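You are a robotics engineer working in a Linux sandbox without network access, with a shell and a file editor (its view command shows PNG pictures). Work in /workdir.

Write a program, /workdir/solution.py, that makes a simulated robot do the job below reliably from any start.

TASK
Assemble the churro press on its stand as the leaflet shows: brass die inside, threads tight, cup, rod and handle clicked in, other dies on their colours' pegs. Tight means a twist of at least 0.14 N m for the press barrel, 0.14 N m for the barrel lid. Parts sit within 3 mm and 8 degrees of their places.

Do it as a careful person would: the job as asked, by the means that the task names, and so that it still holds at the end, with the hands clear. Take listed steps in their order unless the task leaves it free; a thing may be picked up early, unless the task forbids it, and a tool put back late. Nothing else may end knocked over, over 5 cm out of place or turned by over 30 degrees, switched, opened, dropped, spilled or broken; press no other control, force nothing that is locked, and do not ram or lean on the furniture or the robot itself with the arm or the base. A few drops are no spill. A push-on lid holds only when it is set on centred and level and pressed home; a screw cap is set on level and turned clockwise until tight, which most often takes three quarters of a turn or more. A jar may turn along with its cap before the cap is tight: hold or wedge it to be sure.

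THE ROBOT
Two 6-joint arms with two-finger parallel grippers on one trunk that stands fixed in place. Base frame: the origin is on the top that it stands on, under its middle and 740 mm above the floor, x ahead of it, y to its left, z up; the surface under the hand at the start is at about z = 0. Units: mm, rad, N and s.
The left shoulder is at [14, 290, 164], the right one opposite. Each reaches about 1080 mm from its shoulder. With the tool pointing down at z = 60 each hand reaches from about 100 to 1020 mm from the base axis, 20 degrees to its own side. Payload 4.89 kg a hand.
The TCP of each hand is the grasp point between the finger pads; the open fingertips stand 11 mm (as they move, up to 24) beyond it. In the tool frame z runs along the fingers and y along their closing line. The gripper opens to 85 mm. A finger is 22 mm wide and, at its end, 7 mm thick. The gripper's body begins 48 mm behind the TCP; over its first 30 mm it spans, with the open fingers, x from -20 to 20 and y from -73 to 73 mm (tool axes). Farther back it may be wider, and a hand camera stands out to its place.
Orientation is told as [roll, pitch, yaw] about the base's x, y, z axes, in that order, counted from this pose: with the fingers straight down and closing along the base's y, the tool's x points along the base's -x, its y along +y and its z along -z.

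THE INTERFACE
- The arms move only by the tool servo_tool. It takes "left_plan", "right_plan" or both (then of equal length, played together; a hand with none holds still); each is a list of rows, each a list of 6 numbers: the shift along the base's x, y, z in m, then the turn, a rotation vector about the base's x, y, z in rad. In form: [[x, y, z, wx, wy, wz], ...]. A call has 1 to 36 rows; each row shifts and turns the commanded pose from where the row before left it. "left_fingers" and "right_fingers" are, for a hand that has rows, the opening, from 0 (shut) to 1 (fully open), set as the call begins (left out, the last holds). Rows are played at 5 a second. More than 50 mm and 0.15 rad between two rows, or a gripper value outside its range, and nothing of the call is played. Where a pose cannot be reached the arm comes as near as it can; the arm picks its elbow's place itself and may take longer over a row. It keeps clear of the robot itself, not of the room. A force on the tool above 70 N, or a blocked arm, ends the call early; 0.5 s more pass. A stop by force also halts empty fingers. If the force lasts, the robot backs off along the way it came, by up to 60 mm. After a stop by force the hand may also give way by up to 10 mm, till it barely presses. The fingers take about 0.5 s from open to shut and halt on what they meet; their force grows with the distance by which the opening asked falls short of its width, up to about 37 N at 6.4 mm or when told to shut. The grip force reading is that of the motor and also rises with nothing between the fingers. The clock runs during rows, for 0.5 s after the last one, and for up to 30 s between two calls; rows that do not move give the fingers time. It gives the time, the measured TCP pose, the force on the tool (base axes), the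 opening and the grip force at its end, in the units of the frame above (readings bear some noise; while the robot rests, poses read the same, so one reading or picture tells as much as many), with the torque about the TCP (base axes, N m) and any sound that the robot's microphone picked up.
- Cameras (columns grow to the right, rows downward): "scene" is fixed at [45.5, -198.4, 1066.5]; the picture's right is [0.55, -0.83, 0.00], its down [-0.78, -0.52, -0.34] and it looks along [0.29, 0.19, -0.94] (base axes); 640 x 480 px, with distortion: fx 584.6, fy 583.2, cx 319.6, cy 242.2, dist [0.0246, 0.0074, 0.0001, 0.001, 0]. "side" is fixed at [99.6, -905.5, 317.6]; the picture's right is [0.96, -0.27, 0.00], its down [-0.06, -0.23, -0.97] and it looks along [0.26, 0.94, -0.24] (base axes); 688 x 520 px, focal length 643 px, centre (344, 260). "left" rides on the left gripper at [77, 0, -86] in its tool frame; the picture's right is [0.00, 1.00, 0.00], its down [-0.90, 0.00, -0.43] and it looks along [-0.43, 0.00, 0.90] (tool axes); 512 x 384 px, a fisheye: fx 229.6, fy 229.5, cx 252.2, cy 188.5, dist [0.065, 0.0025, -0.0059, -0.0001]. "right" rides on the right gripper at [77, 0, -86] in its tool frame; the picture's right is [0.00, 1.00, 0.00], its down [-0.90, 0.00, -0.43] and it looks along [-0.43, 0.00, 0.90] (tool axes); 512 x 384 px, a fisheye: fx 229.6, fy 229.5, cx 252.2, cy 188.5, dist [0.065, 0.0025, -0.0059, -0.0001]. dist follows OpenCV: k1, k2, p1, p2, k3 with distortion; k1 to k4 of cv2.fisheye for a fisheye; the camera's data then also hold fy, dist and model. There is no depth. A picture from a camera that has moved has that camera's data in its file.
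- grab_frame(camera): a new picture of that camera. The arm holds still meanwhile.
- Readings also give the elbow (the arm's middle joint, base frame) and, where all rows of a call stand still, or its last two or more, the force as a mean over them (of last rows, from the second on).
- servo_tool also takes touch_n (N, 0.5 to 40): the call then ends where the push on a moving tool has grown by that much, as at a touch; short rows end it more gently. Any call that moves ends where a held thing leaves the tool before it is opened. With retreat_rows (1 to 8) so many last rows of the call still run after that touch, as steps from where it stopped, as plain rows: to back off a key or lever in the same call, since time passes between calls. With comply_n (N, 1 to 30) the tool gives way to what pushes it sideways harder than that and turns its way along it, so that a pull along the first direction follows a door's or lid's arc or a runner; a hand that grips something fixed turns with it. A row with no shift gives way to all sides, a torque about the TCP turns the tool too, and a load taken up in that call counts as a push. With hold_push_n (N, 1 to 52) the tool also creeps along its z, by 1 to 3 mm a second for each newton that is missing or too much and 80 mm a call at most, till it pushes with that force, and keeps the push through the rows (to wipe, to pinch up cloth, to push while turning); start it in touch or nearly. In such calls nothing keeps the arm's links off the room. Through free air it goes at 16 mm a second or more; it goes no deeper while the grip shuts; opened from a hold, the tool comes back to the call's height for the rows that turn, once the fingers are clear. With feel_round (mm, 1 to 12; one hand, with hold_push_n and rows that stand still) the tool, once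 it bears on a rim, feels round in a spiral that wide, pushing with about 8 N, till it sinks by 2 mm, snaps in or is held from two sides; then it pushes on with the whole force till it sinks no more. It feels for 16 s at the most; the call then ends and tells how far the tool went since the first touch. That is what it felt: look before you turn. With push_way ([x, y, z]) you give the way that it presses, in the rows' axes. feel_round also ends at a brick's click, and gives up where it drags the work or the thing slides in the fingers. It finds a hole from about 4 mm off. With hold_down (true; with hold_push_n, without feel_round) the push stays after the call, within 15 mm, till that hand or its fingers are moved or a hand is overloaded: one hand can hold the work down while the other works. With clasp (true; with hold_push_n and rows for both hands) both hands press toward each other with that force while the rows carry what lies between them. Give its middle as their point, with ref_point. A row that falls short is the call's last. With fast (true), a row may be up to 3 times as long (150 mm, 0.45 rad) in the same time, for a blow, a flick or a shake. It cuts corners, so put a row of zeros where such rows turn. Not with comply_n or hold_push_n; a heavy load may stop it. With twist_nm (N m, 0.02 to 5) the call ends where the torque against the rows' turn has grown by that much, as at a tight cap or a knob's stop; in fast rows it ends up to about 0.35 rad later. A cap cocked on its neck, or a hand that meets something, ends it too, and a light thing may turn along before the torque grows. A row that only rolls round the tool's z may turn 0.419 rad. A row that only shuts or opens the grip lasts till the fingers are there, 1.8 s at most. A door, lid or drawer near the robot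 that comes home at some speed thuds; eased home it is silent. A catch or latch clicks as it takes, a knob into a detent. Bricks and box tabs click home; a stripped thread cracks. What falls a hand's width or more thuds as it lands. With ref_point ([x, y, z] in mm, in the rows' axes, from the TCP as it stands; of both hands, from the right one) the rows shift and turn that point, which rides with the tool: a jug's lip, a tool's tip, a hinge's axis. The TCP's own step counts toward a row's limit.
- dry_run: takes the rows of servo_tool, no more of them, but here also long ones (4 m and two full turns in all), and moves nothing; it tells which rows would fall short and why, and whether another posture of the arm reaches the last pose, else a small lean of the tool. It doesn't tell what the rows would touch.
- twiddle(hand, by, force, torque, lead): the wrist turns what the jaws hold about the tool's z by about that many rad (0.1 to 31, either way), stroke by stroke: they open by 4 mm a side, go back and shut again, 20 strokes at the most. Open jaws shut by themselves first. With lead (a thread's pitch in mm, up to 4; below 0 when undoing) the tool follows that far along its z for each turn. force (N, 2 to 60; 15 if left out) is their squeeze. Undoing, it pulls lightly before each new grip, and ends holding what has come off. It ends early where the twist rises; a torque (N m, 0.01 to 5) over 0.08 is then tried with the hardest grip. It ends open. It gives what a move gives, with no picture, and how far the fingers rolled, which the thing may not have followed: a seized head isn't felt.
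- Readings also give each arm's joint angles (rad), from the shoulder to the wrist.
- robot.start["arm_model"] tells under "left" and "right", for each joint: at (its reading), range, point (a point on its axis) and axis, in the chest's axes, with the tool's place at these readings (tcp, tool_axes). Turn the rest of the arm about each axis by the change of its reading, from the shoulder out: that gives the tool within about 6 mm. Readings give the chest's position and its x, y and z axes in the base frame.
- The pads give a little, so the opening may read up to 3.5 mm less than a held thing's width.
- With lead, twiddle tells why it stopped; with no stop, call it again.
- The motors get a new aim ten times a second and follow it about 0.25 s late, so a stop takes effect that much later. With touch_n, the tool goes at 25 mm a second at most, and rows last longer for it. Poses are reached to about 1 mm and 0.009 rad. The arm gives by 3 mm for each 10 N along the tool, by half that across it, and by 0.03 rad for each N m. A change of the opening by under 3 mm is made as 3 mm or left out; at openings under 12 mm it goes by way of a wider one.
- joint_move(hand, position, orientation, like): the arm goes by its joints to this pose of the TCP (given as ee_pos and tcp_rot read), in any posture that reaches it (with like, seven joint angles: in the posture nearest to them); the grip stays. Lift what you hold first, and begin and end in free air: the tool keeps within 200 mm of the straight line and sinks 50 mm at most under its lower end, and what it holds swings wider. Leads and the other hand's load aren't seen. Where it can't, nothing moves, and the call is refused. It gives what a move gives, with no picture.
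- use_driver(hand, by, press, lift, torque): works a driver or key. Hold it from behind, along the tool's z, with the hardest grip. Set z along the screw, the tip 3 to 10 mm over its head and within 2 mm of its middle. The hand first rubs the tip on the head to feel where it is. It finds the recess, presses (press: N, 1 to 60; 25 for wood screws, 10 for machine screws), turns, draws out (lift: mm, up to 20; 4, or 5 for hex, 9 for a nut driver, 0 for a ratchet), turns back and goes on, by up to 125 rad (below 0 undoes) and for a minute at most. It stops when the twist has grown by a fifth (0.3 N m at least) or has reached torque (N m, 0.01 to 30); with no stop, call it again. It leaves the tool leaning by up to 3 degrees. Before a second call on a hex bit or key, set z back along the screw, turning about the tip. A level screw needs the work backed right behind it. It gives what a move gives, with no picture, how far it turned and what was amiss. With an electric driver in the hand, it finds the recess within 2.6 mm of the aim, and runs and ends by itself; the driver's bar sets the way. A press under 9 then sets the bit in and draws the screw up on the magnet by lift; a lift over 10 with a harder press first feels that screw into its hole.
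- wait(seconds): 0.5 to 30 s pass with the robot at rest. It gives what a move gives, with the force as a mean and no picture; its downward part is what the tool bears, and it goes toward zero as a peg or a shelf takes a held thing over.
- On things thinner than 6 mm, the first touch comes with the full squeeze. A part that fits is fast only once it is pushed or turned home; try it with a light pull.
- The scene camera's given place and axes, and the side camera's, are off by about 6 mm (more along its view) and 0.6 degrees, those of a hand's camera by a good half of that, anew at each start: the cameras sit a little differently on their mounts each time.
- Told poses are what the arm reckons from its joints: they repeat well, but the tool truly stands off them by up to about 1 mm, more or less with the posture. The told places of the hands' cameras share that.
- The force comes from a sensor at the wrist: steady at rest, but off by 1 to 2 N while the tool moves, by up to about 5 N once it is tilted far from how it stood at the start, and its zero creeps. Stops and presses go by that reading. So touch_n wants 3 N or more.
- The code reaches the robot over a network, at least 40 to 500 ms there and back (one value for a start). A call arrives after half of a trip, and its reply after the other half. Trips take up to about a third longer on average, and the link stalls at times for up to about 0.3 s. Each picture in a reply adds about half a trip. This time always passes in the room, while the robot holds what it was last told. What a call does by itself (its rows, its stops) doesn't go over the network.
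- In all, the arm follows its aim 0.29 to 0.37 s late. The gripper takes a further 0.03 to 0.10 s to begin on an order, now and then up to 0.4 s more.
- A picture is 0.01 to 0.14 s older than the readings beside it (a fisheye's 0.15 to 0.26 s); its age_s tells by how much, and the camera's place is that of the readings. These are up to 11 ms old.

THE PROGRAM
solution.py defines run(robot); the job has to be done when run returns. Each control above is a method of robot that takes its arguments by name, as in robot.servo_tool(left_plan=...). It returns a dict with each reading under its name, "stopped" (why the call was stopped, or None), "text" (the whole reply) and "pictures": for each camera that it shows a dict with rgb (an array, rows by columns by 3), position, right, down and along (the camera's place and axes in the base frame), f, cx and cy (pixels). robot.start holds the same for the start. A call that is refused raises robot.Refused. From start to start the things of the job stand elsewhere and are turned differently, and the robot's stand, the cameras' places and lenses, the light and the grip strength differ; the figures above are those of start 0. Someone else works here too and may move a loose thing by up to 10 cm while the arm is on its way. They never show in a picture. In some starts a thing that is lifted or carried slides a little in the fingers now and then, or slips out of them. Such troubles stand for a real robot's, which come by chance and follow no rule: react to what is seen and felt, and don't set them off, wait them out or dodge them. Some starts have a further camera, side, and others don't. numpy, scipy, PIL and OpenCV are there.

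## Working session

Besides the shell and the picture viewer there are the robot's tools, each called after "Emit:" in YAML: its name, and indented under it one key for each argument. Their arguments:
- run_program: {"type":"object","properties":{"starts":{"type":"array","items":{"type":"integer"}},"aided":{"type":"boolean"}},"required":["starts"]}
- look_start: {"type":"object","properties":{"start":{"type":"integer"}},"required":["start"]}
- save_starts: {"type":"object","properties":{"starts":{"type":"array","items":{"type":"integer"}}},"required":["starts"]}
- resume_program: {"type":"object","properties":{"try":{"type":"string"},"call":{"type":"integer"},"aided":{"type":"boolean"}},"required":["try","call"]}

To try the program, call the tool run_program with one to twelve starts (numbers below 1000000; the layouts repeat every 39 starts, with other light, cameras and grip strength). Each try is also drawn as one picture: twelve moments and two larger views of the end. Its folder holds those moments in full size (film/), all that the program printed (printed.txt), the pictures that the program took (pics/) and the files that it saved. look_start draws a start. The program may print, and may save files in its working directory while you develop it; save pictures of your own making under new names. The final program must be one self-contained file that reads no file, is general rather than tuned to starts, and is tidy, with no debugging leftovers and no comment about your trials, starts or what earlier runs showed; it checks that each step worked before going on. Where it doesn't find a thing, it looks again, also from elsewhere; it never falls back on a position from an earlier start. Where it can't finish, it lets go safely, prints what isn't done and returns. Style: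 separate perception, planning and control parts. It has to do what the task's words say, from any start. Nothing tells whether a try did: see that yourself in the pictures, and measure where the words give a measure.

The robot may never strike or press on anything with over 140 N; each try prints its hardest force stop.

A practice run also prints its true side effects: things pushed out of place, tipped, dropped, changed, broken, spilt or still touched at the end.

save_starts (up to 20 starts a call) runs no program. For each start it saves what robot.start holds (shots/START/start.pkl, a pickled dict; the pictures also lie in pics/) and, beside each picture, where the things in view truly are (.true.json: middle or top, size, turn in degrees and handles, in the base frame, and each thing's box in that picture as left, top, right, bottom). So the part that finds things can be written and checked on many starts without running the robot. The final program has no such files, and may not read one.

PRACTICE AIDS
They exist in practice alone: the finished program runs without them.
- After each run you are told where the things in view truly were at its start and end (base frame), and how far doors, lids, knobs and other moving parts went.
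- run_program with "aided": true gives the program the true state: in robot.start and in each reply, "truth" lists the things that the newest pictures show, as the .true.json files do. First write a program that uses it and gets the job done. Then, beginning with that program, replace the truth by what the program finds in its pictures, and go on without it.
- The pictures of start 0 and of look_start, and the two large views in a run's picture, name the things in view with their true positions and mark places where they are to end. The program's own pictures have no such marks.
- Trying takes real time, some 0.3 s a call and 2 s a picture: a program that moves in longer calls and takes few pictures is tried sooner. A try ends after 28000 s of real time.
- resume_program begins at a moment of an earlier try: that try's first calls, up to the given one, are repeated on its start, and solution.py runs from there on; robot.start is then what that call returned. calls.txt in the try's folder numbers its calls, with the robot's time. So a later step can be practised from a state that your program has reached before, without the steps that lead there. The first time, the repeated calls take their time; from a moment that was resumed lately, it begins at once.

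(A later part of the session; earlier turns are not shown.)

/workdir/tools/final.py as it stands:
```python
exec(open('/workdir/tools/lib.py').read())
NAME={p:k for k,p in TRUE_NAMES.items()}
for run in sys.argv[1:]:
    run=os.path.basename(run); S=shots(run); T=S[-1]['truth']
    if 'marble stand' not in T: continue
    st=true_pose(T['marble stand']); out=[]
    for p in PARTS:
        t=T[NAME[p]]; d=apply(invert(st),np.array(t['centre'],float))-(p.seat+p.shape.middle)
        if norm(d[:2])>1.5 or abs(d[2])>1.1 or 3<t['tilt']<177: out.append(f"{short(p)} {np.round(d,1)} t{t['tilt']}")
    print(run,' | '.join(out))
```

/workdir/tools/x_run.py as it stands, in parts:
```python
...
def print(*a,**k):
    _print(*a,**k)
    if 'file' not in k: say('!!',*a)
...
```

Emit:
run_program:
  starts: [41,42,43,45,46,47,50,51,52,53,54,55]
  aided: true

```text
start 41: the program ran to its end; ended at 1161 s after 601 calls; force stops 0; side effects: none; picture: runs/039_start41/film.png
truly, at the start (base frame, mm): marble stand middle [355.0, -35.0, 19.0], turned 168.0 degrees; red churro die middle [218.0, 231.0, 13.0], turned 86.0 degrees; green churro die middle [368.0, 207.0, 15.0], turned 162.0 degrees; blue churro die middle [287.0, 326.0, 15.0], turned -79.0 degrees; black churro die middle [340.0, 382.0, 15.0], turned -3.0 degrees; brass churro die middle [432.0, 210.0, 15.0], turned -123.0 degrees; piston middle [371.0, -443.0, 18.0], turned 39.0 degrees; buffer ring middle [506.0, -442.0, 12.0], turned 36.0 degrees; nozzle cup middle [470.0, 326.0, 23.0], turned -91.0 degrees; press barrel middle [477.0, -221.0, 35.0], turned 64.0 degrees; piston rod middle [470.0, -390.0, 76.0], turned -90.0 degrees; barrel lid middle [382.0, -206.0, 17.0], turned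 -154.0 degrees; cross handle middle [288.0, -342.0, 19.0], turned 25.0 degrees; churro press leaflet middle [651.0, 44.0, 133.0], turned -87.0 degrees; churro press board middle [375.0, -315.0, 10.0], turned -90.0 degrees; churro press board middle [370.0, 308.0, 4.0], turned -91.0 degrees
truly, at the end (base frame, mm): marble stand middle [354.0, -35.0, 19.0], turned 168.0 degrees; red churro die middle [418.0, -84.0, 26.0], turned 72.0 degrees; green churro die middle [431.0, -17.0, 26.0], turned 135.0 degrees; blue churro die middle [278.0, -53.0, 26.0], turned -151.0 degrees; black churro die middle [291.0, 13.0, 26.0], turned -105.0 degrees; brass churro die middle [355.0, -35.0, 50.0], turned -142.0 degrees; piston middle [355.0, -36.0, 70.0], turned 132.0 degrees; buffer ring middle [354.0, -35.0, 164.0], turned 121.0 degrees; nozzle cup middle [355.0, -35.0, 34.0], turned -103.0 degrees; press barrel middle [355.0, -35.0, 94.0], turned -158.0 degrees; piston rod middle [355.0, -36.0, 139.0], turned -42.0 degrees; barrel lid middle [355.0, -35.0, 148.0], turned -141.0 degrees; cross handle middle [355.0, -36.0, 207.0], turned -12.0 degrees; churro press board middle [375.0, -315.0, 10.0], turned -90.0 degrees; churro press board middle [370.0, 308.0, 4.0], turned -91.0 degrees; yellow t-shirt middle [667.0, 468.0, 36.0], its own corners (two of the hem, then the upper outer ends) [[588.0, 463.0, 5.0], [660.0, 472.0, 5.0], [716.0, 369.0, 5.0], [613.0, 545.0, 5.0]], the middle of its top edge [751.0, 446.0, 9.0], 20% lying open
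brass die: the left arm was stopped: stopped in row 4 (left hand): the held thing left the tool; the commanded pose is now the measured one
The churro press is assembled.

start 42: the program ran to its end; ended at 1321 s after 690 calls; force stops 0; side effects: none; picture: runs/039_start42/film.png
truly, at the start (base frame, mm): marble stand middle [230.0, 43.0, 19.0], turned 150.0 degrees; red churro die middle [295.0, 286.0, 15.0], turned 9.0 degrees; green churro die middle [241.0, 224.0, 15.0], turned -93.0 degrees; blue churro die middle [320.0, 414.0, 15.0], turned -39.0 degrees; black churro die middle [375.0, 345.0, 15.0], turned -90.0 degrees; brass churro die middle [372.0, 257.0, 15.0], turned 78.0 degrees; piston middle [363.0, -434.0, 21.0], turned 131.0 degrees; buffer ring middle [355.0, -187.0, 8.0], turned -165.0 degrees; nozzle cup middle [489.0, 270.0, 23.0], turned 56.0 degrees; press barrel middle [571.0, -248.0, 27.0], turned -1.0 degrees; piston rod middle [449.0, -417.0, 76.0], turned -95.0 degrees; barrel lid middle [399.0, -299.0, 17.0], turned 108.0 degrees; cross handle middle [272.0, -338.0, 19.0], turned 60.0 degrees; churro press leaflet middle [681.0, -31.0, 133.0], turned -89.0 degrees; churro press board middle [360.0, -335.0, 10.0], turned -95.0 degrees; churro press board middle [375.0, 335.0, 4.0], turned -90.0 degrees
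truly, at the end (base frame, mm): marble stand middle [230.0, 43.0, 19.0], turned 150.0 degrees; red churro die middle [274.0, -22.0, 26.0], turned -20.0 degrees; green churro die middle [309.0, 36.0, 26.0], turned -124.0 degrees; blue churro die middle [150.0, 51.0, 26.0], turned 125.0 degrees; black churro die middle [186.0, 109.0, 26.0], turned 4.0 degrees; brass churro die middle [230.0, 44.0, 50.0], turned 37.0 degrees; piston middle [230.0, 43.0, 70.0], turned -137.0 degrees; buffer ring middle [230.0, 43.0, 164.0], turned 162.0 degrees; nozzle cup middle [230.0, 43.0, 34.0], turned -32.0 degrees; press barrel middle [230.0, 43.0, 94.0], turned 47.0 degrees; piston rod middle [230.0, 43.0, 139.0], turned -15.0 degrees; barrel lid middle [230.0, 43.0, 148.0], turned 168.0 degrees; cross handle middle [230.0, 43.0, 207.0], turned 150.0 degrees; churro press board middle [375.0, 335.0, 4.0], turned -90.0 degrees; churro press board middle [360.0, -335.0, 10.0], turned -95.0 degrees; yellow t-shirt middle [658.0, 435.0, 36.0], its own corners (two of the hem, then the upper outer ends) [[579.0, 430.0, 5.0], [651.0, 439.0, 5.0], [707.0, 336.0, 5.0], [603.0, 511.0, 5.0]], the middle of its top edge [742.0, 413.0, 9.0], 20% lying open
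nozzle cup: it has moved
The churro press is assembled.

start 43: the program ran to its end; ended at 1223 s after 680 calls; force stops 0; side effects: none; picture: runs/039_start43/film.png
truly, at the start (base frame, mm): marble stand middle [336.0, 18.0, 19.0], turned -164.0 degrees; red churro die middle [120.0, 184.0, 7.0], turned 0.0 degrees; green churro die middle [369.0, 210.0, 15.0], turned -8.0 degrees; blue churro die middle [217.0, 355.0, 15.0], turned 112.0 degrees; black churro die middle [299.0, 383.0, 15.0], turned -13.0 degrees; brass churro die middle [442.0, 156.0, 14.0], turned 179.0 degrees; piston middle [342.0, -489.0, 19.0], turned -174.0 degrees; buffer ring middle [433.0, -479.0, 16.0], turned 155.0 degrees; nozzle cup middle [429.0, 299.0, 23.0], turned -92.0 degrees; press barrel middle [463.0, -241.0, 32.0], turned 7.0 degrees; piston rod middle [420.0, -440.0, 76.0], turned -90.0 degrees; barrel lid middle [319.0, -284.0, 17.0], turned -27.0 degrees; cross handle middle [275.0, -419.0, 19.0], turned -91.0 degrees; churro press leaflet middle [635.0, -20.0, 133.0], turned -90.0 degrees; yellow t-shirt middle [613.0, 378.0, 36.0], its own corners (two of the hem, then the upper outer ends) [[534.0, 374.0, 5.0], [606.0, 382.0, 5.0], [661.0, 278.0, 5.0], [560.0, 455.0, 5.0]], the middle of its top edge [697.0, 354.0, 9.0], 20% lying open; washing basin middle [610.0, 368.0, 30.0], turned -91.0 degrees
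truly, at the end (base frame, mm): marble stand middle [335.0, 18.0, 19.0], turned -164.0 degrees; red churro die middle [414.0, 5.0, 26.0], turned 16.0 degrees; green churro die middle [395.0, 70.0, 26.0], turned -23.0 degrees; blue churro die middle [275.0, -34.0, 26.0], turned 38.0 degrees; black churro die middle [257.0, 30.0, 26.0], turned -132.0 degrees; brass churro die middle [336.0, 18.0, 50.0], turned 178.0 degrees; piston middle [335.0, 18.0, 70.0], turned -77.0 degrees; buffer ring middle [335.0, 17.0, 164.0], turned -131.0 degrees; nozzle cup middle [335.0, 18.0, 34.0], turned -165.0 degrees; press barrel middle [335.0, 18.0, 94.0], turned -144.0 degrees; piston rod middle [335.0, 18.0, 139.0], turned -30.0 degrees; barrel lid middle [335.0, 18.0, 148.0], turned 19.0 degrees; cross handle middle [335.0, 18.0, 207.0], turned 16.0 degrees; yellow t-shirt middle [613.0, 378.0, 36.0], its own corners (two of the hem, then the upper outer ends) [[534.0, 374.0, 5.0], [606.0, 382.0, 5.0], [661.0, 278.0, 5.0], [560.0, 455.0, 5.0]], the middle of its top edge [697.0, 354.0, 9.0], 20% lying open; churro press board middle [325.0, -365.0, 10.0], turned -90.0 degrees; washing basin middle [610.0, 368.0, 30.0], turned -91.0 degrees
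nozzle cup: the left arm was stopped: stopped in row 7 (left hand): the held thing left the tool; the commanded pose is now the measured one
brass die: it has moved
The churro press is assembled.

start 45: the program ran to its end; ended at 1188 s after 640 calls; force stops 0; side effects: none; picture: runs/039_start45/film.png
truly, at the start (base frame, mm): marble stand middle [374.0, -34.0, 19.0], turned -95.0 degrees; red churro die middle [84.0, 205.0, 7.0], turned 36.0 degrees; green churro die middle [303.0, 170.0, 15.0], turned 164.0 degrees; blue churro die middle [225.0, 289.0, 15.0], turned -89.0 degrees; black churro die middle [249.0, 354.0, 15.0], turned -46.0 degrees; brass churro die middle [460.0, 185.0, 15.0], turned 116.0 degrees; piston middle [380.0, -350.0, 21.0], turned -171.0 degrees; buffer ring middle [321.0, -443.0, 16.0], turned 101.0 degrees; nozzle cup middle [425.0, 302.0, 23.0], turned -89.0 degrees; press barrel middle [430.0, -253.0, 33.0], turned -44.0 degrees; piston rod middle [414.0, -419.0, 76.0], turned -94.0 degrees; barrel lid middle [472.0, -361.0, 16.0], turned -161.0 degrees; cross handle middle [207.0, -262.0, 19.0], turned 152.0 degrees; churro press leaflet middle [622.0, -42.0, 133.0], turned -88.0 degrees; yellow t-shirt middle [617.0, 362.0, 36.0], its own corners (two of the hem, then the upper outer ends) [[538.0, 355.0, 5.0], [610.0, 366.0, 5.0], [668.0, 264.0, 5.0], [561.0, 437.0, 5.0]], the middle of its top edge [701.0, 341.0, 9.0], 21% lying open; washing basin middle [614.0, 352.0, 30.0], turned -89.0 degrees
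truly, at the end (base frame, mm): marble stand middle [374.0, -34.0, 19.0], turned -95.0 degrees; red churro die middle [414.0, 34.0, 26.0], turned -89.0 degrees; green churro die middle [346.0, 41.0, 26.0], turned 174.0 degrees; blue churro die middle [401.0, -109.0, 26.0], turned -125.0 degrees; black churro die middle [334.0, -102.0, 26.0], turned -111.0 degrees; brass churro die middle [374.0, -33.0, 50.0], turned 94.0 degrees; piston middle [374.0, -35.0, 70.0], turned -125.0 degrees; buffer ring middle [374.0, -34.0, 164.0], turned 170.0 degrees; nozzle cup middle [374.0, -34.0, 34.0], turned -97.0 degrees; press barrel middle [374.0, -34.0, 94.0], turned 111.0 degrees; piston rod middle [374.0, -35.0, 139.0], turned -36.0 degrees; barrel lid middle [374.0, -34.0, 148.0], turned -122.0 degrees; cross handle middle [374.0, -35.0, 207.0], turned 85.0 degrees; yellow t-shirt middle [617.0, 362.0, 36.0], its own corners (two of the hem, then the upper outer ends) [[538.0, 355.0, 5.0], [610.0, 366.0, 5.0], [668.0, 264.0, 5.0], [561.0, 437.0, 5.0]], the middle of its top edge [701.0, 341.0, 9.0], 21% lying open; churro press board middle [323.0, -338.0, 10.0], turned -94.0 degrees; washing basin middle [614.0, 352.0, 30.0], turned -89.0 degrees
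barrel lid: it has moved
The churro press is assembled.

start 46: the program ran to its end; ended at 1151 s after 636 calls; force stops 0; side effects: none; picture: runs/039_start46/film.png
truly, at the start (base frame, mm): marble stand middle [406.0, 84.0, 19.0], turned 170.0 degrees; red churro die middle [246.0, 313.0, 15.0], turned -89.0 degrees; green churro die middle [296.0, 214.0, 15.0], turned -52.0 degrees; blue churro die middle [263.0, 399.0, 15.0], turned -4.0 degrees; black churro die middle [375.0, 337.0, 15.0], turned -90.0 degrees; brass churro die middle [462.0, 251.0, 15.0], turned -25.0 degrees; piston middle [433.0, -260.0, 21.0], turned 98.0 degrees; buffer ring middle [400.0, -321.0, 16.0], turned 175.0 degrees; nozzle cup middle [475.0, 348.0, 23.0], turned -90.0 degrees; press barrel middle [452.0, -181.0, 31.0], turned 162.0 degrees; piston rod middle [485.0, -384.0, 76.0], turned -84.0 degrees; barrel lid middle [349.0, -234.0, 17.0], turned -11.0 degrees; cross handle middle [232.0, -243.0, 19.0], turned 93.0 degrees; churro press leaflet middle [657.0, -1.0, 133.0], turned -91.0 degrees; yellow t-shirt middle [665.0, 430.0, 36.0], its own corners (two of the hem, then the upper outer ends) [[586.0, 427.0, 5.0], [658.0, 435.0, 5.0], [712.0, 330.0, 5.0], [613.0, 508.0, 5.0]], the middle of its top edge [748.0, 406.0, 9.0], 20% lying open; washing basin middle [662.0, 421.0, 30.0], turned -92.0 degrees
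truly, at the end (base frame, mm): marble stand middle [406.0, 84.0, 19.0], turned 170.0 degrees; red churro die middle [471.0, 39.0, 26.0], turned -114.0 degrees; green churro die middle [483.0, 105.0, 26.0], turned -62.0 degrees; blue churro die middle [330.0, 64.0, 26.0], turned -88.0 degrees; black churro die middle [342.0, 130.0, 26.0], turned 127.0 degrees; brass churro die middle [406.0, 84.0, 50.0], turned -50.0 degrees; piston middle [406.0, 84.0, 70.0], turned 132.0 degrees; buffer ring middle [407.0, 85.0, 164.0], turned -137.0 degrees; nozzle cup middle [406.0, 84.0, 34.0], turned -102.0 degrees; press barrel middle [406.0, 84.0, 94.0], turned -96.0 degrees; piston rod middle [406.0, 84.0, 139.0], turned -26.0 degrees; barrel lid middle [406.0, 84.0, 148.0], turned 22.0 degrees; cross handle middle [406.0, 84.0, 207.0], turned 170.0 degrees; churro press board middle [382.0, -319.0, 10.0], turned -84.0 degrees; churro press board middle [375.0, 327.0, 4.0], turned -90.0 degrees; yellow t-shirt middle [665.0, 430.0, 36.0], its own corners (two of the hem, then the upper outer ends) [[586.0, 427.0, 5.0], [658.0, 435.0, 5.0], [712.0, 330.0, 5.0], [613.0, 508.0, 5.0]], the middle of its top edge [748.0, 406.0, 9.0], 20% lying open
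The churro press is assembled.

start 47: the program ran to its end; ended at 1269 s after 721 calls; force stops 0; side effects: none; picture: runs/039_start47/film.png
truly, at the start (base frame, mm): marble stand middle [371.0, -24.0, 19.0], turned -20.0 degrees; red churro die middle [196.0, 249.0, 7.0], turned 95.0 degrees; green churro die middle [359.0, 218.0, 15.0], turned -87.0 degrees; blue churro die middle [275.0, 345.0, 15.0], turned -90.0 degrees; black churro die middle [307.0, 427.0, 15.0], turned -107.0 degrees; brass churro die middle [433.0, 209.0, 13.0], turned -65.0 degrees; piston middle [503.0, -324.0, 21.0], turned 21.0 degrees; buffer ring middle [381.0, -382.0, 16.0], turned 76.0 degrees; nozzle cup middle [475.0, 355.0, 23.0], turned -90.0 degrees; press barrel middle [368.0, -324.0, 35.0], turned -33.0 degrees; piston rod middle [479.0, -389.0, 76.0], turned -96.0 degrees; barrel lid middle [392.0, -213.0, 17.0], turned 176.0 degrees; cross handle middle [238.0, -217.0, 16.0], turned -80.0 degrees; churro press leaflet middle [676.0, 9.0, 133.0], turned -92.0 degrees; churro press board middle [375.0, 335.0, 4.0], turned -90.0 degrees; churro press board middle [393.0, -304.0, 10.0], turned -96.0 degrees
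truly, at the end (base frame, mm): marble stand middle [371.0, -24.0, 19.0], turned -20.0 degrees; red churro die middle [315.0, 32.0, 26.0], turned -45.0 degrees; green churro die middle [291.0, -31.0, 26.0], turned 24.0 degrees; blue churro die middle [449.0, -18.0, 26.0], turned 10.0 degrees; black churro die middle [427.0, -81.0, 26.0], turned -172.0 degrees; brass churro die middle [371.0, -24.0, 50.0], turned -87.0 degrees; piston middle [370.0, -25.0, 70.0], turned 59.0 degrees; buffer ring middle [371.0, -25.0, 164.0], turned 132.0 degrees; nozzle cup middle [371.0, -24.0, 34.0], turned -112.0 degrees; press barrel middle [371.0, -24.0, 94.0], turned -158.0 degrees; piston rod middle [370.0, -25.0, 139.0], turned -50.0 degrees; barrel lid middle [371.0, -24.0, 148.0], turned -152.0 degrees; cross handle middle [370.0, -25.0, 207.0], turned -20.0 degrees; churro press board middle [375.0, 335.0, 4.0], turned -90.0 degrees; churro press board middle [393.0, -304.0, 10.0], turned -96.0 degrees; yellow t-shirt middle [671.0, 461.0, 36.0], its own corners (two of the hem, then the upper outer ends) [[592.0, 455.0, 5.0], [664.0, 465.0, 5.0], [722.0, 364.0, 5.0], [615.0, 537.0, 5.0]], the middle of its top edge [755.0, 441.0, 9.0], 20% lying open
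barrel lid: the right arm was stopped: stopped in row 7 (right hand): the held thing left the tool; the commanded pose is now the measured one
green die: the left arm was stopped: stopped in row 4 (left hand): the held thing left the tool; the commanded pose is now the measured one
The churro press is assembled.

start 50: the program ran to its end; ended at 1032 s after 611 calls; force stops 0; side effects: none; picture: runs/039_start50/film.png
truly, at the start (base frame, mm): marble stand middle [265.0, -13.0, 19.0], turned 79.0 degrees; red churro die middle [154.0, 255.0, 7.0], turned 32.0 degrees; green churro die middle [378.0, 224.0, 15.0], turned 68.0 degrees; blue churro die middle [306.0, 340.0, 15.0], turned -152.0 degrees; black churro die middle [333.0, 410.0, 15.0], turned -66.0 degrees; brass churro die middle [461.0, 236.0, 15.0], turned -2.0 degrees; piston middle [535.0, -405.0, 17.0], turned -151.0 degrees; buffer ring middle [366.0, -411.0, 16.0], turned -150.0 degrees; nozzle cup middle [475.0, 355.0, 23.0], turned -90.0 degrees; press barrel middle [521.0, -125.0, 27.0], turned -132.0 degrees; piston rod middle [469.0, -394.0, 76.0], turned -98.0 degrees; barrel lid middle [416.0, -343.0, 17.0], turned 72.0 degrees; cross handle middle [290.0, -206.0, 19.0], turned 44.0 degrees; churro press leaflet middle [670.0, 20.0, 133.0], turned -90.0 degrees; churro press board middle [386.0, -307.0, 10.0], turned -98.0 degrees
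truly, at the end (base frame, mm): marble stand middle [264.0, -13.0, 19.0], turned 79.0 degrees; red churro die middle [217.0, -77.0, 26.0], turned 7.0 degrees; green churro die middle [283.0, -90.0, 26.0], turned 27.0 degrees; blue churro die middle [244.0, 64.0, 26.0], turned 78.0 degrees; black churro die middle [312.0, 51.0, 26.0], turned 89.0 degrees; brass churro die middle [264.0, -12.0, 50.0], turned -44.0 degrees; piston middle [264.0, -14.0, 70.0], turned -85.0 degrees; buffer ring middle [264.0, -13.0, 164.0], turned -94.0 degrees; nozzle cup middle [264.0, -13.0, 34.0], turned 167.0 degrees; press barrel middle [264.0, -13.0, 94.0], turned 104.0 degrees; piston rod middle [264.0, -14.0, 139.0], turned -40.0 degrees; barrel lid middle [264.0, -13.0, 148.0], turned 122.0 degrees; cross handle middle [264.0, -14.0, 207.0], turned 79.0 degrees; churro press board middle [375.0, 335.0, 4.0], turned -90.0 degrees; churro press board middle [386.0, -307.0, 10.0], turned -98.0 degrees; yellow t-shirt middle [668.0, 423.0, 36.0], its own corners (two of the hem, then the upper outer ends) [[589.0, 416.0, 5.0], [660.0, 427.0, 5.0], [720.0, 326.0, 5.0], [611.0, 498.0, 5.0]], the middle of its top edge [752.0, 404.0, 9.0], 20% lying open
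cross handle: it has moved
The churro press is assembled.

start 51: the program ran to its end; ended at 1095 s after 608 calls; force stops 0; side effects: none; picture: runs/039_start51/film.png
truly, at the start (base frame, mm): marble stand middle [284.0, 126.0, 19.0], turned -16.0 degrees; red churro die middle [253.0, 320.0, 15.0], turned 83.0 degrees; green churro die middle [325.0, 315.0, 15.0], turned -90.0 degrees; blue churro die middle [234.0, 442.0, 15.0], turned 67.0 degrees; black churro die middle [325.0, 395.0, 15.0], turned -90.0 degrees; brass churro die middle [401.0, 287.0, 15.0], turned 118.0 degrees; piston middle [353.0, -376.0, 21.0], turned -105.0 degrees; buffer ring middle [480.0, -343.0, 8.0], turned 107.0 degrees; nozzle cup middle [425.0, 405.0, 23.0], turned -90.0 degrees; press barrel middle [412.0, -237.0, 35.0], turned 62.0 degrees; piston rod middle [412.0, -347.0, 76.0], turned -92.0 degrees; barrel lid middle [299.0, -287.0, 17.0], turned 166.0 degrees; cross handle middle [251.0, -157.0, 19.0], turned 86.0 degrees; yellow t-shirt middle [608.0, 485.0, 36.0], its own corners (two of the hem, then the upper outer ends) [[529.0, 480.0, 5.0], [601.0, 489.0, 5.0], [657.0, 386.0, 5.0], [553.0, 561.0, 5.0]], the middle of its top edge [691.0, 463.0, 9.0], 20% lying open; washing basin middle [605.0, 475.0, 30.0], turned -90.0 degrees; churro press leaflet middle [602.0, -28.0, 133.0], turned -95.0 degrees
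truly, at the end (base frame, mm): marble stand middle [284.0, 126.0, 19.0], turned -16.0 degrees; red churro die middle [225.0, 179.0, 26.0], turned -53.0 degrees; green churro die middle [205.0, 113.0, 26.0], turned -137.0 degrees; blue churro die middle [362.0, 139.0, 26.0], turned 125.0 degrees; black churro die middle [343.0, 73.0, 26.0], turned -136.0 degrees; brass churro die middle [283.0, 126.0, 50.0], turned 85.0 degrees; piston middle [284.0, 126.0, 70.0], turned -29.0 degrees; buffer ring middle [284.0, 126.0, 164.0], turned 165.0 degrees; nozzle cup middle [284.0, 126.0, 34.0], turned -108.0 degrees; press barrel middle [284.0, 126.0, 94.0], turned -93.0 degrees; piston rod middle [284.0, 126.0, 139.0], turned -31.0 degrees; barrel lid middle [284.0, 126.0, 148.0], turned -136.0 degrees; cross handle middle [284.0, 126.0, 207.0], turned 164.0 degrees; yellow t-shirt middle [608.0, 485.0, 36.0], its own corners (two of the hem, then the upper outer ends) [[529.0, 480.0, 5.0], [601.0, 489.0, 5.0], [657.0, 386.0, 5.0], [553.0, 561.0, 5.0]], the middle of its top edge [691.0, 463.0, 9.0], 20% lying open; washing basin middle [605.0, 475.0, 30.0], turned -90.0 degrees; churro press board middle [325.0, 385.0, 4.0], turned -90.0 degrees
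The churro press is assembled.

start 52: the program ran to its end; ended at 1029 s after 619 calls; force stops 0; side effects: none; picture: runs/039_start52/film.png
truly, at the start (base frame, mm): marble stand middle [218.0, -75.0, 19.0], turned -20.0 degrees; red churro die middle [128.0, 246.0, 7.0], turned -4.0 degrees; green churro die middle [286.0, 273.0, 15.0], turned -1.0 degrees; blue churro die middle [211.0, 363.0, 15.0], turned -11.0 degrees; black churro die middle [282.0, 385.0, 15.0], turned -107.0 degrees; brass churro die middle [401.0, 234.0, 15.0], turned 1.0 degrees; piston middle [480.0, -379.0, 18.0], turned 152.0 degrees; buffer ring middle [293.0, -395.0, 16.0], turned -36.0 degrees; nozzle cup middle [425.0, 352.0, 23.0], turned -90.0 degrees; press barrel middle [448.0, -231.0, 33.0], turned -35.0 degrees; piston rod middle [420.0, -390.0, 76.0], turned -90.0 degrees; barrel lid middle [297.0, -318.0, 17.0], turned -27.0 degrees; cross handle middle [207.0, -249.0, 19.0], turned 111.0 degrees; churro press leaflet middle [627.0, 39.0, 133.0], turned -88.0 degrees; churro press board middle [325.0, -315.0, 10.0], turned -90.0 degrees; yellow t-shirt middle [618.0, 423.0, 36.0], its own corners (two of the hem, then the upper outer ends) [[540.0, 417.0, 5.0], [611.0, 428.0, 5.0], [669.0, 325.0, 5.0], [563.0, 499.0, 5.0]], the middle of its top edge [702.0, 402.0, 9.0], 20% lying open
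truly, at the end (base frame, mm): marble stand middle [218.0, -75.0, 19.0], turned -21.0 degrees; red churro die middle [163.0, -18.0, 26.0], turned 171.0 degrees; green churro die middle [138.0, -82.0, 26.0], turned -37.0 degrees; blue churro die middle [297.0, -69.0, 26.0], turned 73.0 degrees; black churro die middle [273.0, -132.0, 26.0], turned 173.0 degrees; brass churro die middle [218.0, -75.0, 50.0], turned -51.0 degrees; piston middle [218.0, -75.0, 70.0], turned -153.0 degrees; buffer ring middle [218.0, -75.0, 164.0], turned 49.0 degrees; nozzle cup middle [218.0, -75.0, 34.0], turned 158.0 degrees; press barrel middle [218.0, -75.0, 94.0], turned -52.0 degrees; piston rod middle [218.0, -75.0, 139.0], turned -35.0 degrees; barrel lid middle [218.0, -75.0, 148.0], turned 27.0 degrees; cross handle middle [218.0, -75.0, 207.0], turned 159.0 degrees; yellow t-shirt middle [618.0, 423.0, 36.0], its own corners (two of the hem, then the upper outer ends) [[540.0, 417.0, 5.0], [611.0, 428.0, 5.0], [669.0, 325.0, 5.0], [563.0, 499.0, 5.0]], the middle of its top edge [702.0, 402.0, 9.0], 20% lying open; washing basin middle [615.0, 414.0, 30.0], turned -89.0 degrees; churro press board middle [325.0, 331.0, 4.0], turned -90.0 degrees
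The churro press is assembled.

start 53: the program ran to its end; ended at 1088 s after 622 calls; force stops 0; side effects: none; picture: runs/039_start53/film.png
truly, at the start (base frame, mm): marble stand middle [229.0, -78.0, 19.0], turned -10.0 degrees; red churro die middle [79.0, 184.0, 7.0], turned -46.0 degrees; green churro die middle [359.0, 200.0, 15.0], turned 38.0 degrees; blue churro die middle [279.0, 364.0, 15.0], turned -129.0 degrees; black churro die middle [325.0, 295.0, 15.0], turned -90.0 degrees; brass churro die middle [276.0, 163.0, 14.0], turned 77.0 degrees; piston middle [303.0, -326.0, 21.0], turned 134.0 degrees; buffer ring middle [276.0, -459.0, 16.0], turned 171.0 degrees; nozzle cup middle [425.0, 305.0, 23.0], turned -90.0 degrees; press barrel middle [464.0, -258.0, 33.0], turned 94.0 degrees; piston rod middle [408.0, -445.0, 76.0], turned -92.0 degrees; barrel lid middle [297.0, -234.0, 14.0], turned 94.0 degrees; cross handle middle [222.0, -398.0, 19.0], turned 94.0 degrees; churro press leaflet middle [624.0, -43.0, 133.0], turned -89.0 degrees; churro press board middle [316.0, -366.0, 10.0], turned -92.0 degrees
truly, at the end (base frame, mm): marble stand middle [229.0, -79.0, 19.0], turned -10.0 degrees; red churro die middle [164.0, -32.0, 26.0], turned 49.0 degrees; green churro die middle [152.0, -99.0, 26.0], turned 0.0 degrees; blue churro die middle [305.0, -58.0, 26.0], turned -19.0 degrees; black churro die middle [294.0, -125.0, 26.0], turned -100.0 degrees; brass churro die middle [229.0, -78.0, 50.0], turned 67.0 degrees; piston middle [229.0, -79.0, 70.0], turned -177.0 degrees; buffer ring middle [229.0, -79.0, 164.0], turned -94.0 degrees; nozzle cup middle [229.0, -78.0, 34.0], turned 169.0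 degrees; press barrel middle [229.0, -78.0, 94.0], turned -67.0 degrees; piston rod middle [229.0, -79.0, 139.0], turned -25.0 degrees; barrel lid middle [229.0, -78.0, 148.0], turned 113.0 degrees; cross handle middle [229.0, -79.0, 207.0], turned -10.0 degrees; yellow t-shirt middle [617.0, 375.0, 36.0], its own corners (two of the hem, then the upper outer ends) [[538.0, 373.0, 5.0], [610.0, 380.0, 5.0], [663.0, 276.0, 5.0], [565.0, 454.0, 5.0]], the middle of its top edge [700.0, 351.0, 9.0], 20% lying open; churro press board middle [316.0, -366.0, 10.0], turned -92.0 degrees; washing basin middle [614.0, 366.0, 30.0], turned -92.0 degrees
truly, parts that move: brown carton back bottom flap turns from 90 (shut) to 0 (open) degrees: 0 at the start, 0 to 0 on the way, 0 at the end
green die: the fingers did not close on it
The churro press is assembled.

start 54: the program ran to its end; ended at 1211 s after 639 calls; force stops 0; side effects: none; picture: runs/039_start54/film.png
truly, at the start (base frame, mm): marble stand middle [312.0, 91.0, 19.0], turned 10.0 degrees; red churro die middle [187.0, 300.0, 15.0], turned 50.0 degrees; green churro die middle [328.0, 259.0, 13.0], turned 33.0 degrees; blue churro die middle [213.0, 382.0, 15.0], turned -84.0 degrees; black churro die middle [269.0, 437.0, 15.0], turned 158.0 degrees; brass churro die middle [394.0, 264.0, 13.0], turned -2.0 degrees; piston middle [470.0, -376.0, 18.0], turned -175.0 degrees; buffer ring middle [292.0, -288.0, 16.0], turned -113.0 degrees; nozzle cup middle [411.0, 412.0, 23.0], turned -84.0 degrees; press barrel middle [481.0, -236.0, 32.0], turned 65.0 degrees; piston rod middle [411.0, -366.0, 76.0], turned -95.0 degrees; barrel lid middle [328.0, -178.0, 17.0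], turned -49.0 degrees; cross handle middle [223.0, -240.0, 19.0], turned 92.0 degrees; churro press leaflet middle [590.0, 96.0, 133.0], turned -88.0 degrees; yellow t-shirt middle [608.0, 484.0, 36.0], its own corners (two of the hem, then the upper outer ends) [[529.0, 479.0, 5.0], [601.0, 489.0, 5.0], [657.0, 386.0, 5.0], [553.0, 561.0, 5.0]], the middle of its top edge [692.0, 462.0, 9.0], 20% lying open; washing basin middle [605.0, 475.0, 30.0], turned -90.0 degrees
truly, at the end (base frame, mm): marble stand middle [311.0, 91.0, 19.0], turned 10.0 degrees; red churro die middle [235.0, 112.0, 26.0], turned -75.0 degrees; green churro die middle [245.0, 45.0, 26.0], turned 179.0 degrees; blue churro die middle [377.0, 136.0, 26.0], turned 30.0 degrees; black churro die middle [387.0, 69.0, 26.0], turned 92.0 degrees; brass churro die middle [311.0, 91.0, 50.0], turned -25.0 degrees; piston middle [311.0, 90.0, 70.0], turned -130.0 degrees; buffer ring middle [311.0, 91.0, 164.0], turned -57.0 degrees; nozzle cup middle [311.0, 91.0, 34.0], turned -172.0 degrees; press barrel middle [311.0, 91.0, 94.0], turned -153.0 degrees; piston rod middle [311.0, 90.0, 139.0], turned -35.0 degrees; barrel lid middle [311.0, 91.0, 148.0], turned -25.0 degrees; cross handle middle [311.0, 90.0, 207.0], turned -171.0 degrees; yellow t-shirt middle [608.0, 484.0, 36.0], its own corners (two of the hem, then the upper outer ends) [[529.0, 479.0, 5.0], [601.0, 489.0, 5.0], [657.0, 386.0, 5.0], [553.0, 561.0, 5.0]], the middle of its top edge [692.0, 462.0, 9.0], 20% lying open; washing basin middle [605.0, 475.0, 30.0], turned -90.0 degrees; churro press board middle [314.0, 382.0, 4.0], turned -84.0 degrees
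nozzle cup: the left arm was stopped: stopped in row 4 (left hand): the held thing left the tool; the commanded pose is now the measured one
The churro press is assembled.

start 55: the program ran to its end; ended at 1166 s after 700 calls; force stops 0; side effects: none; picture: runs/039_start55/film.png
truly, at the start (base frame, mm): marble stand middle [254.0, 86.0, 19.0], turned -38.0 degrees; red churro die middle [195.0, 328.0, 15.0], turned 94.0 degrees; green churro die middle [445.0, 280.0, 15.0], turned -150.0 degrees; blue churro die middle [225.0, 395.0, 15.0], turned -90.0 degrees; black churro die middle [283.0, 404.0, 15.0], turned -8.0 degrees; brass churro die middle [274.0, 500.0, 15.0], turned -60.0 degrees; piston middle [440.0, -187.0, 21.0], turned 103.0 degrees; buffer ring middle [378.0, -225.0, 16.0], turned 155.0 degrees; nozzle cup middle [425.0, 405.0, 23.0], turned -90.0 degrees; press barrel middle [303.0, -388.0, 33.0], turned -117.0 degrees; piston rod middle [420.0, -340.0, 76.0], turned -90.0 degrees; barrel lid middle [337.0, -135.0, 14.0], turned -68.0 degrees; cross handle middle [158.0, -192.0, 11.0], turned -91.0 degrees; churro press leaflet middle [605.0, 14.0, 133.0], turned -93.0 degrees; churro press board middle [325.0, -265.0, 10.0], turned -90.0 degrees; yellow t-shirt middle [612.0, 474.0, 36.0], its own corners (two of the hem, then the upper outer ends) [[533.0, 467.0, 5.0], [605.0, 478.0, 5.0], [664.0, 376.0, 5.0], [555.0, 549.0, 5.0]], the middle of its top edge [696.0, 454.0, 9.0], 20% lying open
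truly, at the end (base frame, mm): marble stand middle [254.0, 86.0, 19.0], turned -38.0 degrees; red churro die middle [219.0, 157.0, 26.0], turned 176.0 degrees; green churro die middle [177.0, 104.0, 26.0], turned 172.0 degrees; blue churro die middle [332.0, 67.0, 26.0], turned -38.0 degrees; black churro die middle [289.0, 15.0, 26.0], turned -76.0 degrees; brass churro die middle [254.0, 86.0, 50.0], turned 142.0 degrees; piston middle [255.0, 86.0, 70.0], turned 145.0 degrees; buffer ring middle [254.0, 85.0, 164.0], turned -170.0 degrees; nozzle cup middle [254.0, 86.0, 34.0], turned -130.0 degrees; press barrel middle [254.0, 86.0, 94.0], turned -86.0 degrees; piston rod middle [255.0, 86.0, 139.0], turned -25.0 degrees; barrel lid middle [254.0, 86.0, 148.0], turned -48.0 degrees; cross handle middle [255.0, 86.0, 207.0], turned -38.0 degrees; yellow t-shirt middle [612.0, 474.0, 36.0], its own corners (two of the hem, then the upper outer ends) [[533.0, 467.0, 5.0], [605.0, 478.0, 5.0], [664.0, 376.0, 5.0], [555.0, 549.0, 5.0]], the middle of its top edge [696.0, 454.0, 9.0], 20% lying open; washing basin middle [609.0, 464.0, 30.0], turned -89.0 degrees; churro press board middle [325.0, 385.0, 4.0], turned -90.0 degrees
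buffer ring: the fingers did not close on it
The churro press is assembled.
```

```bash
cd /workdir; python3 tools/final.py runs/039*; grep -c "fingers_free" runs/039*/trace.txt | tr '\n' ' '
```

```text
039_start41 blue [-1.4 -0.6  1. ] t0
039_start42 blue [ 1.3 -0.9  1. ] t0
039_start43 
039_start45 
039_start46 
039_start47 blue [-0.8 -1.7  1. ] t0
039_start50 
039_start51 
039_start52 
039_start53 
039_start54 
039_start55 blue [ 1.2 -1.   1. ] t0
runs/039_start41/trace.txt:0 runs/039_start42/trace.txt:1 runs/039_start43/trace.txt:0 runs/039_start45/trace.txt:1 runs/039_start46/trace.txt:1 runs/039_start47/trace.txt:0 runs/039_start50/trace.txt:0 runs/039_start51/trace.txt:0 runs/039_start52/trace.txt:0 runs/039_start53/trace.txt:0 runs/039_start54/trace.txt:0 runs/039_start55/trace.txt:1 
```

```bash
cd /workdir; grep -B2 -A2 "fingers_free" runs/039*/trace.txt | cut -c1-170; for r in runs/039*; do echo -n "$r: hops $(grep -c ' hop ' $r/trace.txt) slid $(grep -c SLID $r/trace.txt) search $(grep -c ' search ' $r/trace.txt) pops $(grep -c pop $r/trace.txt) snaps $(grep -c snap $r/trace.txt) tw"; grep tighten $r/trace.txt | awk '{printf " %s:%s",$4,$(NF-2)}'; echo; done
```

```text
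runs/039_start42/trace.txt- 610   1182 is_seated True true off [-0.6  1.4  1. ] tilt 0 
runs/039_start42/trace.txt- 610   1182 ===== green die cpu 137
runs/039_start42/trace.txt: 610   1182 fingers_free False left 49->85 
runs/039_start42/trace.txt- 621   1202 locate green die 0.64 at [241. 224.   8.] d[-0.1  0.2  0. ] tilt 0.0/0 
runs/039_start42/trace.txt- 621   1202 plan_fetch seat True n 28 left w 40.3 lean 20/20 tcp [ 6.3  3.6 26.8] 
--
runs/039_start45/trace.txt- 400    767 tighten True roll 0.90 right F[-0.4 -0.5  0.2] tw 0.49 w 58.3 
runs/039_start45/trace.txt- 404    774 screw true off [0.  0.  0.5] tilt 0 
runs/039_start45/trace.txt: 404    774 fingers_free False right 69->0 
runs/039_start45/trace.txt- 410    785 check_press d[-0.2  0.2] yaw -0.4 
runs/039_start45/trace.txt- 414    792 touch True right F[-0.8 -0.4  0.3] tw 0.00 w 0.0 
--
runs/039_start46/trace.txt- 388    732 tighten True roll 0.88 left F[-0.1  0.2  0.1] tw 0.38 w 58.7 
runs/039_start46/trace.txt- 392    739 screw true off [0.  0.  1.5] tilt 0 
runs/039_start46/trace.txt: 392    739 fingers_free False left 68->0 
runs/039_start46/trace.txt- 399    750 check_press d[ 0.8 -0.2] yaw 0.2 
runs/039_start46/trace.txt- 403    757 touch True left F[0.  0.2 0.6] tw 0.02 w 0.0 
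--
runs/039_start55/trace.txt- 412    720 tighten True roll 0.88 left F[-0.4  0.6 -0.2] tw 0.35 w 58.3 
runs/039_start55/trace.txt- 416    725 screw true off [0.  0.  0.5] tilt 0 
runs/039_start55/trace.txt: 416    725 fingers_free False left 69->0 
runs/039_start55/trace.txt- 423    737 check_press d[-0.  -0.1] yaw -0.5 
runs/039_start55/trace.txt- 427    743 touch True left F[-0.4  0.2  0.7] tw 0.01 w 0.0 
runs/039_start41: hops 0 slid 0 search 0 pops 1 snaps 4 tw True:0.38 True:0.34
runs/039_start42: hops 5 slid 2 search 0 pops 1 snaps 4 tw True:0.42 True:0.52
runs/039_start43: hops 0 slid 0 search 1 pops 1 snaps 4 tw True:0.33 True:0.39
runs/039_start45: hops 0 slid 0 search 0 pops 2 snaps 5 tw True:0.35 True:0.49
runs/039_start46: hops 0 slid 0 search 0 pops 1 snaps 4 tw True:0.46 True:0.38
runs/039_start47: hops 0 slid 1 search 2 pops 1 snaps 4 tw True:0.54 True:0.35
runs/039_start50: hops 0 slid 0 search 0 pops 1 snaps 4 tw True:0.39 True:0.40
runs/039_start51: hops 0 slid 0 search 0 pops 1 snaps 4 tw True:0.35 True:0.33
runs/039_start52: hops 2 slid 0 search 0 pops 1 snaps 4 tw True:0.35 True:0.72
runs/039_start53: hops 0 slid 0 search 0 pops 1 snaps 4 tw True:0.39 True:0.58
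runs/039_start54: hops 2 slid 0 search 0 pops 1 snaps 4 tw True:0.50 True:0.41
runs/039_start55: hops 0 slid 0 search 0 pops 2 snaps 5 tw True:0.49 True:0.35
```

```bash
cd /workdir; ls; ls /tmp/*.png 2>/dev/null | head -30; ls *.png tmp/*.png out/*.png 2>/dev/null | head; find . -maxdepth 3 -iname '*leaf*' | head
```

```text
__pycache__
old
pics
runs
shots
solution.py
src
start0
tools
view
./runs/003_start0/leaf11.pkl
./runs/003_start0/leaf6.pkl
./runs/003_start0/leaf2.pkl
./runs/003_start0/leaf7.pkl
./runs/003_start0/leaf1.pkl
./runs/003_start0/leaf4.pkl
./runs/003_start0/leaf5.pkl
./runs/003_start0/leaf10.pkl
./runs/003_start0/leaf0.pkl
./runs/003_start0/leaf3.pkl
```

```bash
cd /workdir; ls -tr view | head -40; ls runs/003_start0 runs/003_start0/pics | head -60
```

```text
m0.jpg
m1.jpg
b.jpg
a.jpg
h7.png
r1.png
runs/003_start0:
a.pkl
calls.txt
film
film.png
leaf0.pkl
leaf1.pkl
leaf10.pkl
leaf11.pkl
leaf2.pkl
leaf3.pkl
leaf4.pkl
leaf5.pkl
leaf6.pkl
leaf7.pkl
leaf8.pkl
leaf9.pkl
pics
printed.txt
solution.py

runs/003_start0/pics:
000_left.json
000_left.png
000_right.json
000_right.png
000_scene.json
000_scene.png
000_side.json
000_side.png
002_left.json
002_left.png
004_left.json
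004_left.png
006_left.json
006_left.png
009_left.json
009_left.png
011_left.json
011_left.png
013_left.json
013_left.png
016_left.json
016_left.png
018_left.json
018_left.png
020_left.json
020_left.png
022_left.json
022_left.png
025_left.json
025_left.png
027_left.json
027_left.png
029_left.json
029_left.png
```

```bash
cd /workdir; python3 -c "
import cv2,glob,numpy as np
fs=sorted(glob.glob('runs/003_start0/pics/0[0-9][0-9]_left.png'))[1:13]
ims=[cv2.putText(cv2.imread(f),f[-12:-9],(5,25),0,0.9,(0,0,255),2) for f in fs]
while len(ims)<12: ims.append(ims[0]*0)
cv2.imwrite('view/a.jpg',np.vstack([np.hstack(ims[k:k+4]) for k in (0,4,8)]),[1,88])"
```

```text
(no output)
```

View /workdir/view/a.jpg

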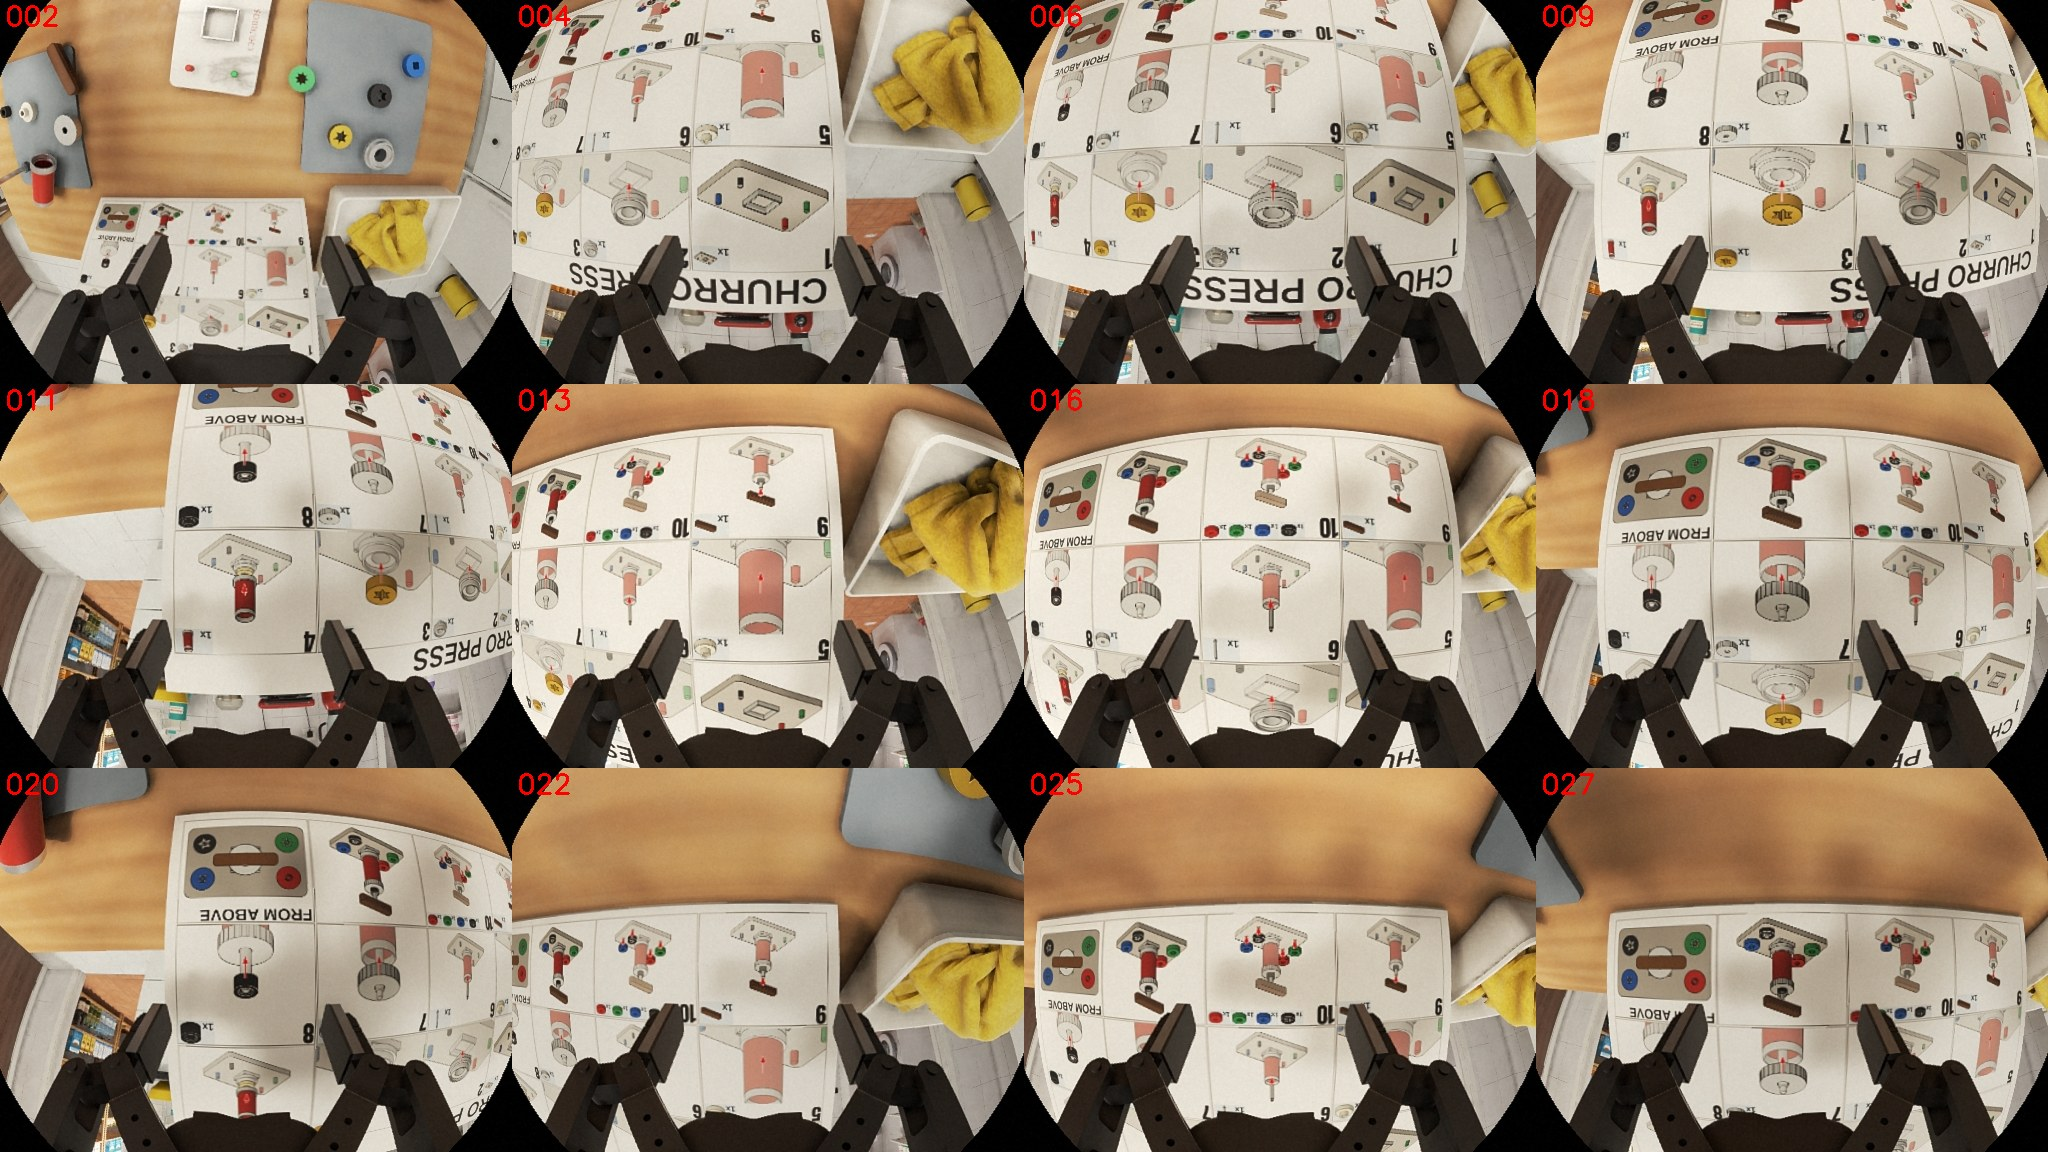

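```bash
cd /workdir; cp solution.py /tmp/sol_039.py; cat > solution.py <<'EOF'
def run(robot):
    z=63.8
    def step(d):
        r=robot.servo_tool(right_plan=[[0,0,-d/1000,0,0,0],[0]*6,[0]*6])
        t={x['name']:x for x in r.get('truth',[])}
        print(round(r['right_ee_pos'][2]-66.2,1),r['right_contact_force'],r['right_wrist_torque'],r.get('heard'),r['stopped'],[t[k]['centre'] for k in('press barrel','nozzle cup') if k in t])
    step(10)
    for k in range(13): step(0.8)
EOF
```

```text
(no output)
```

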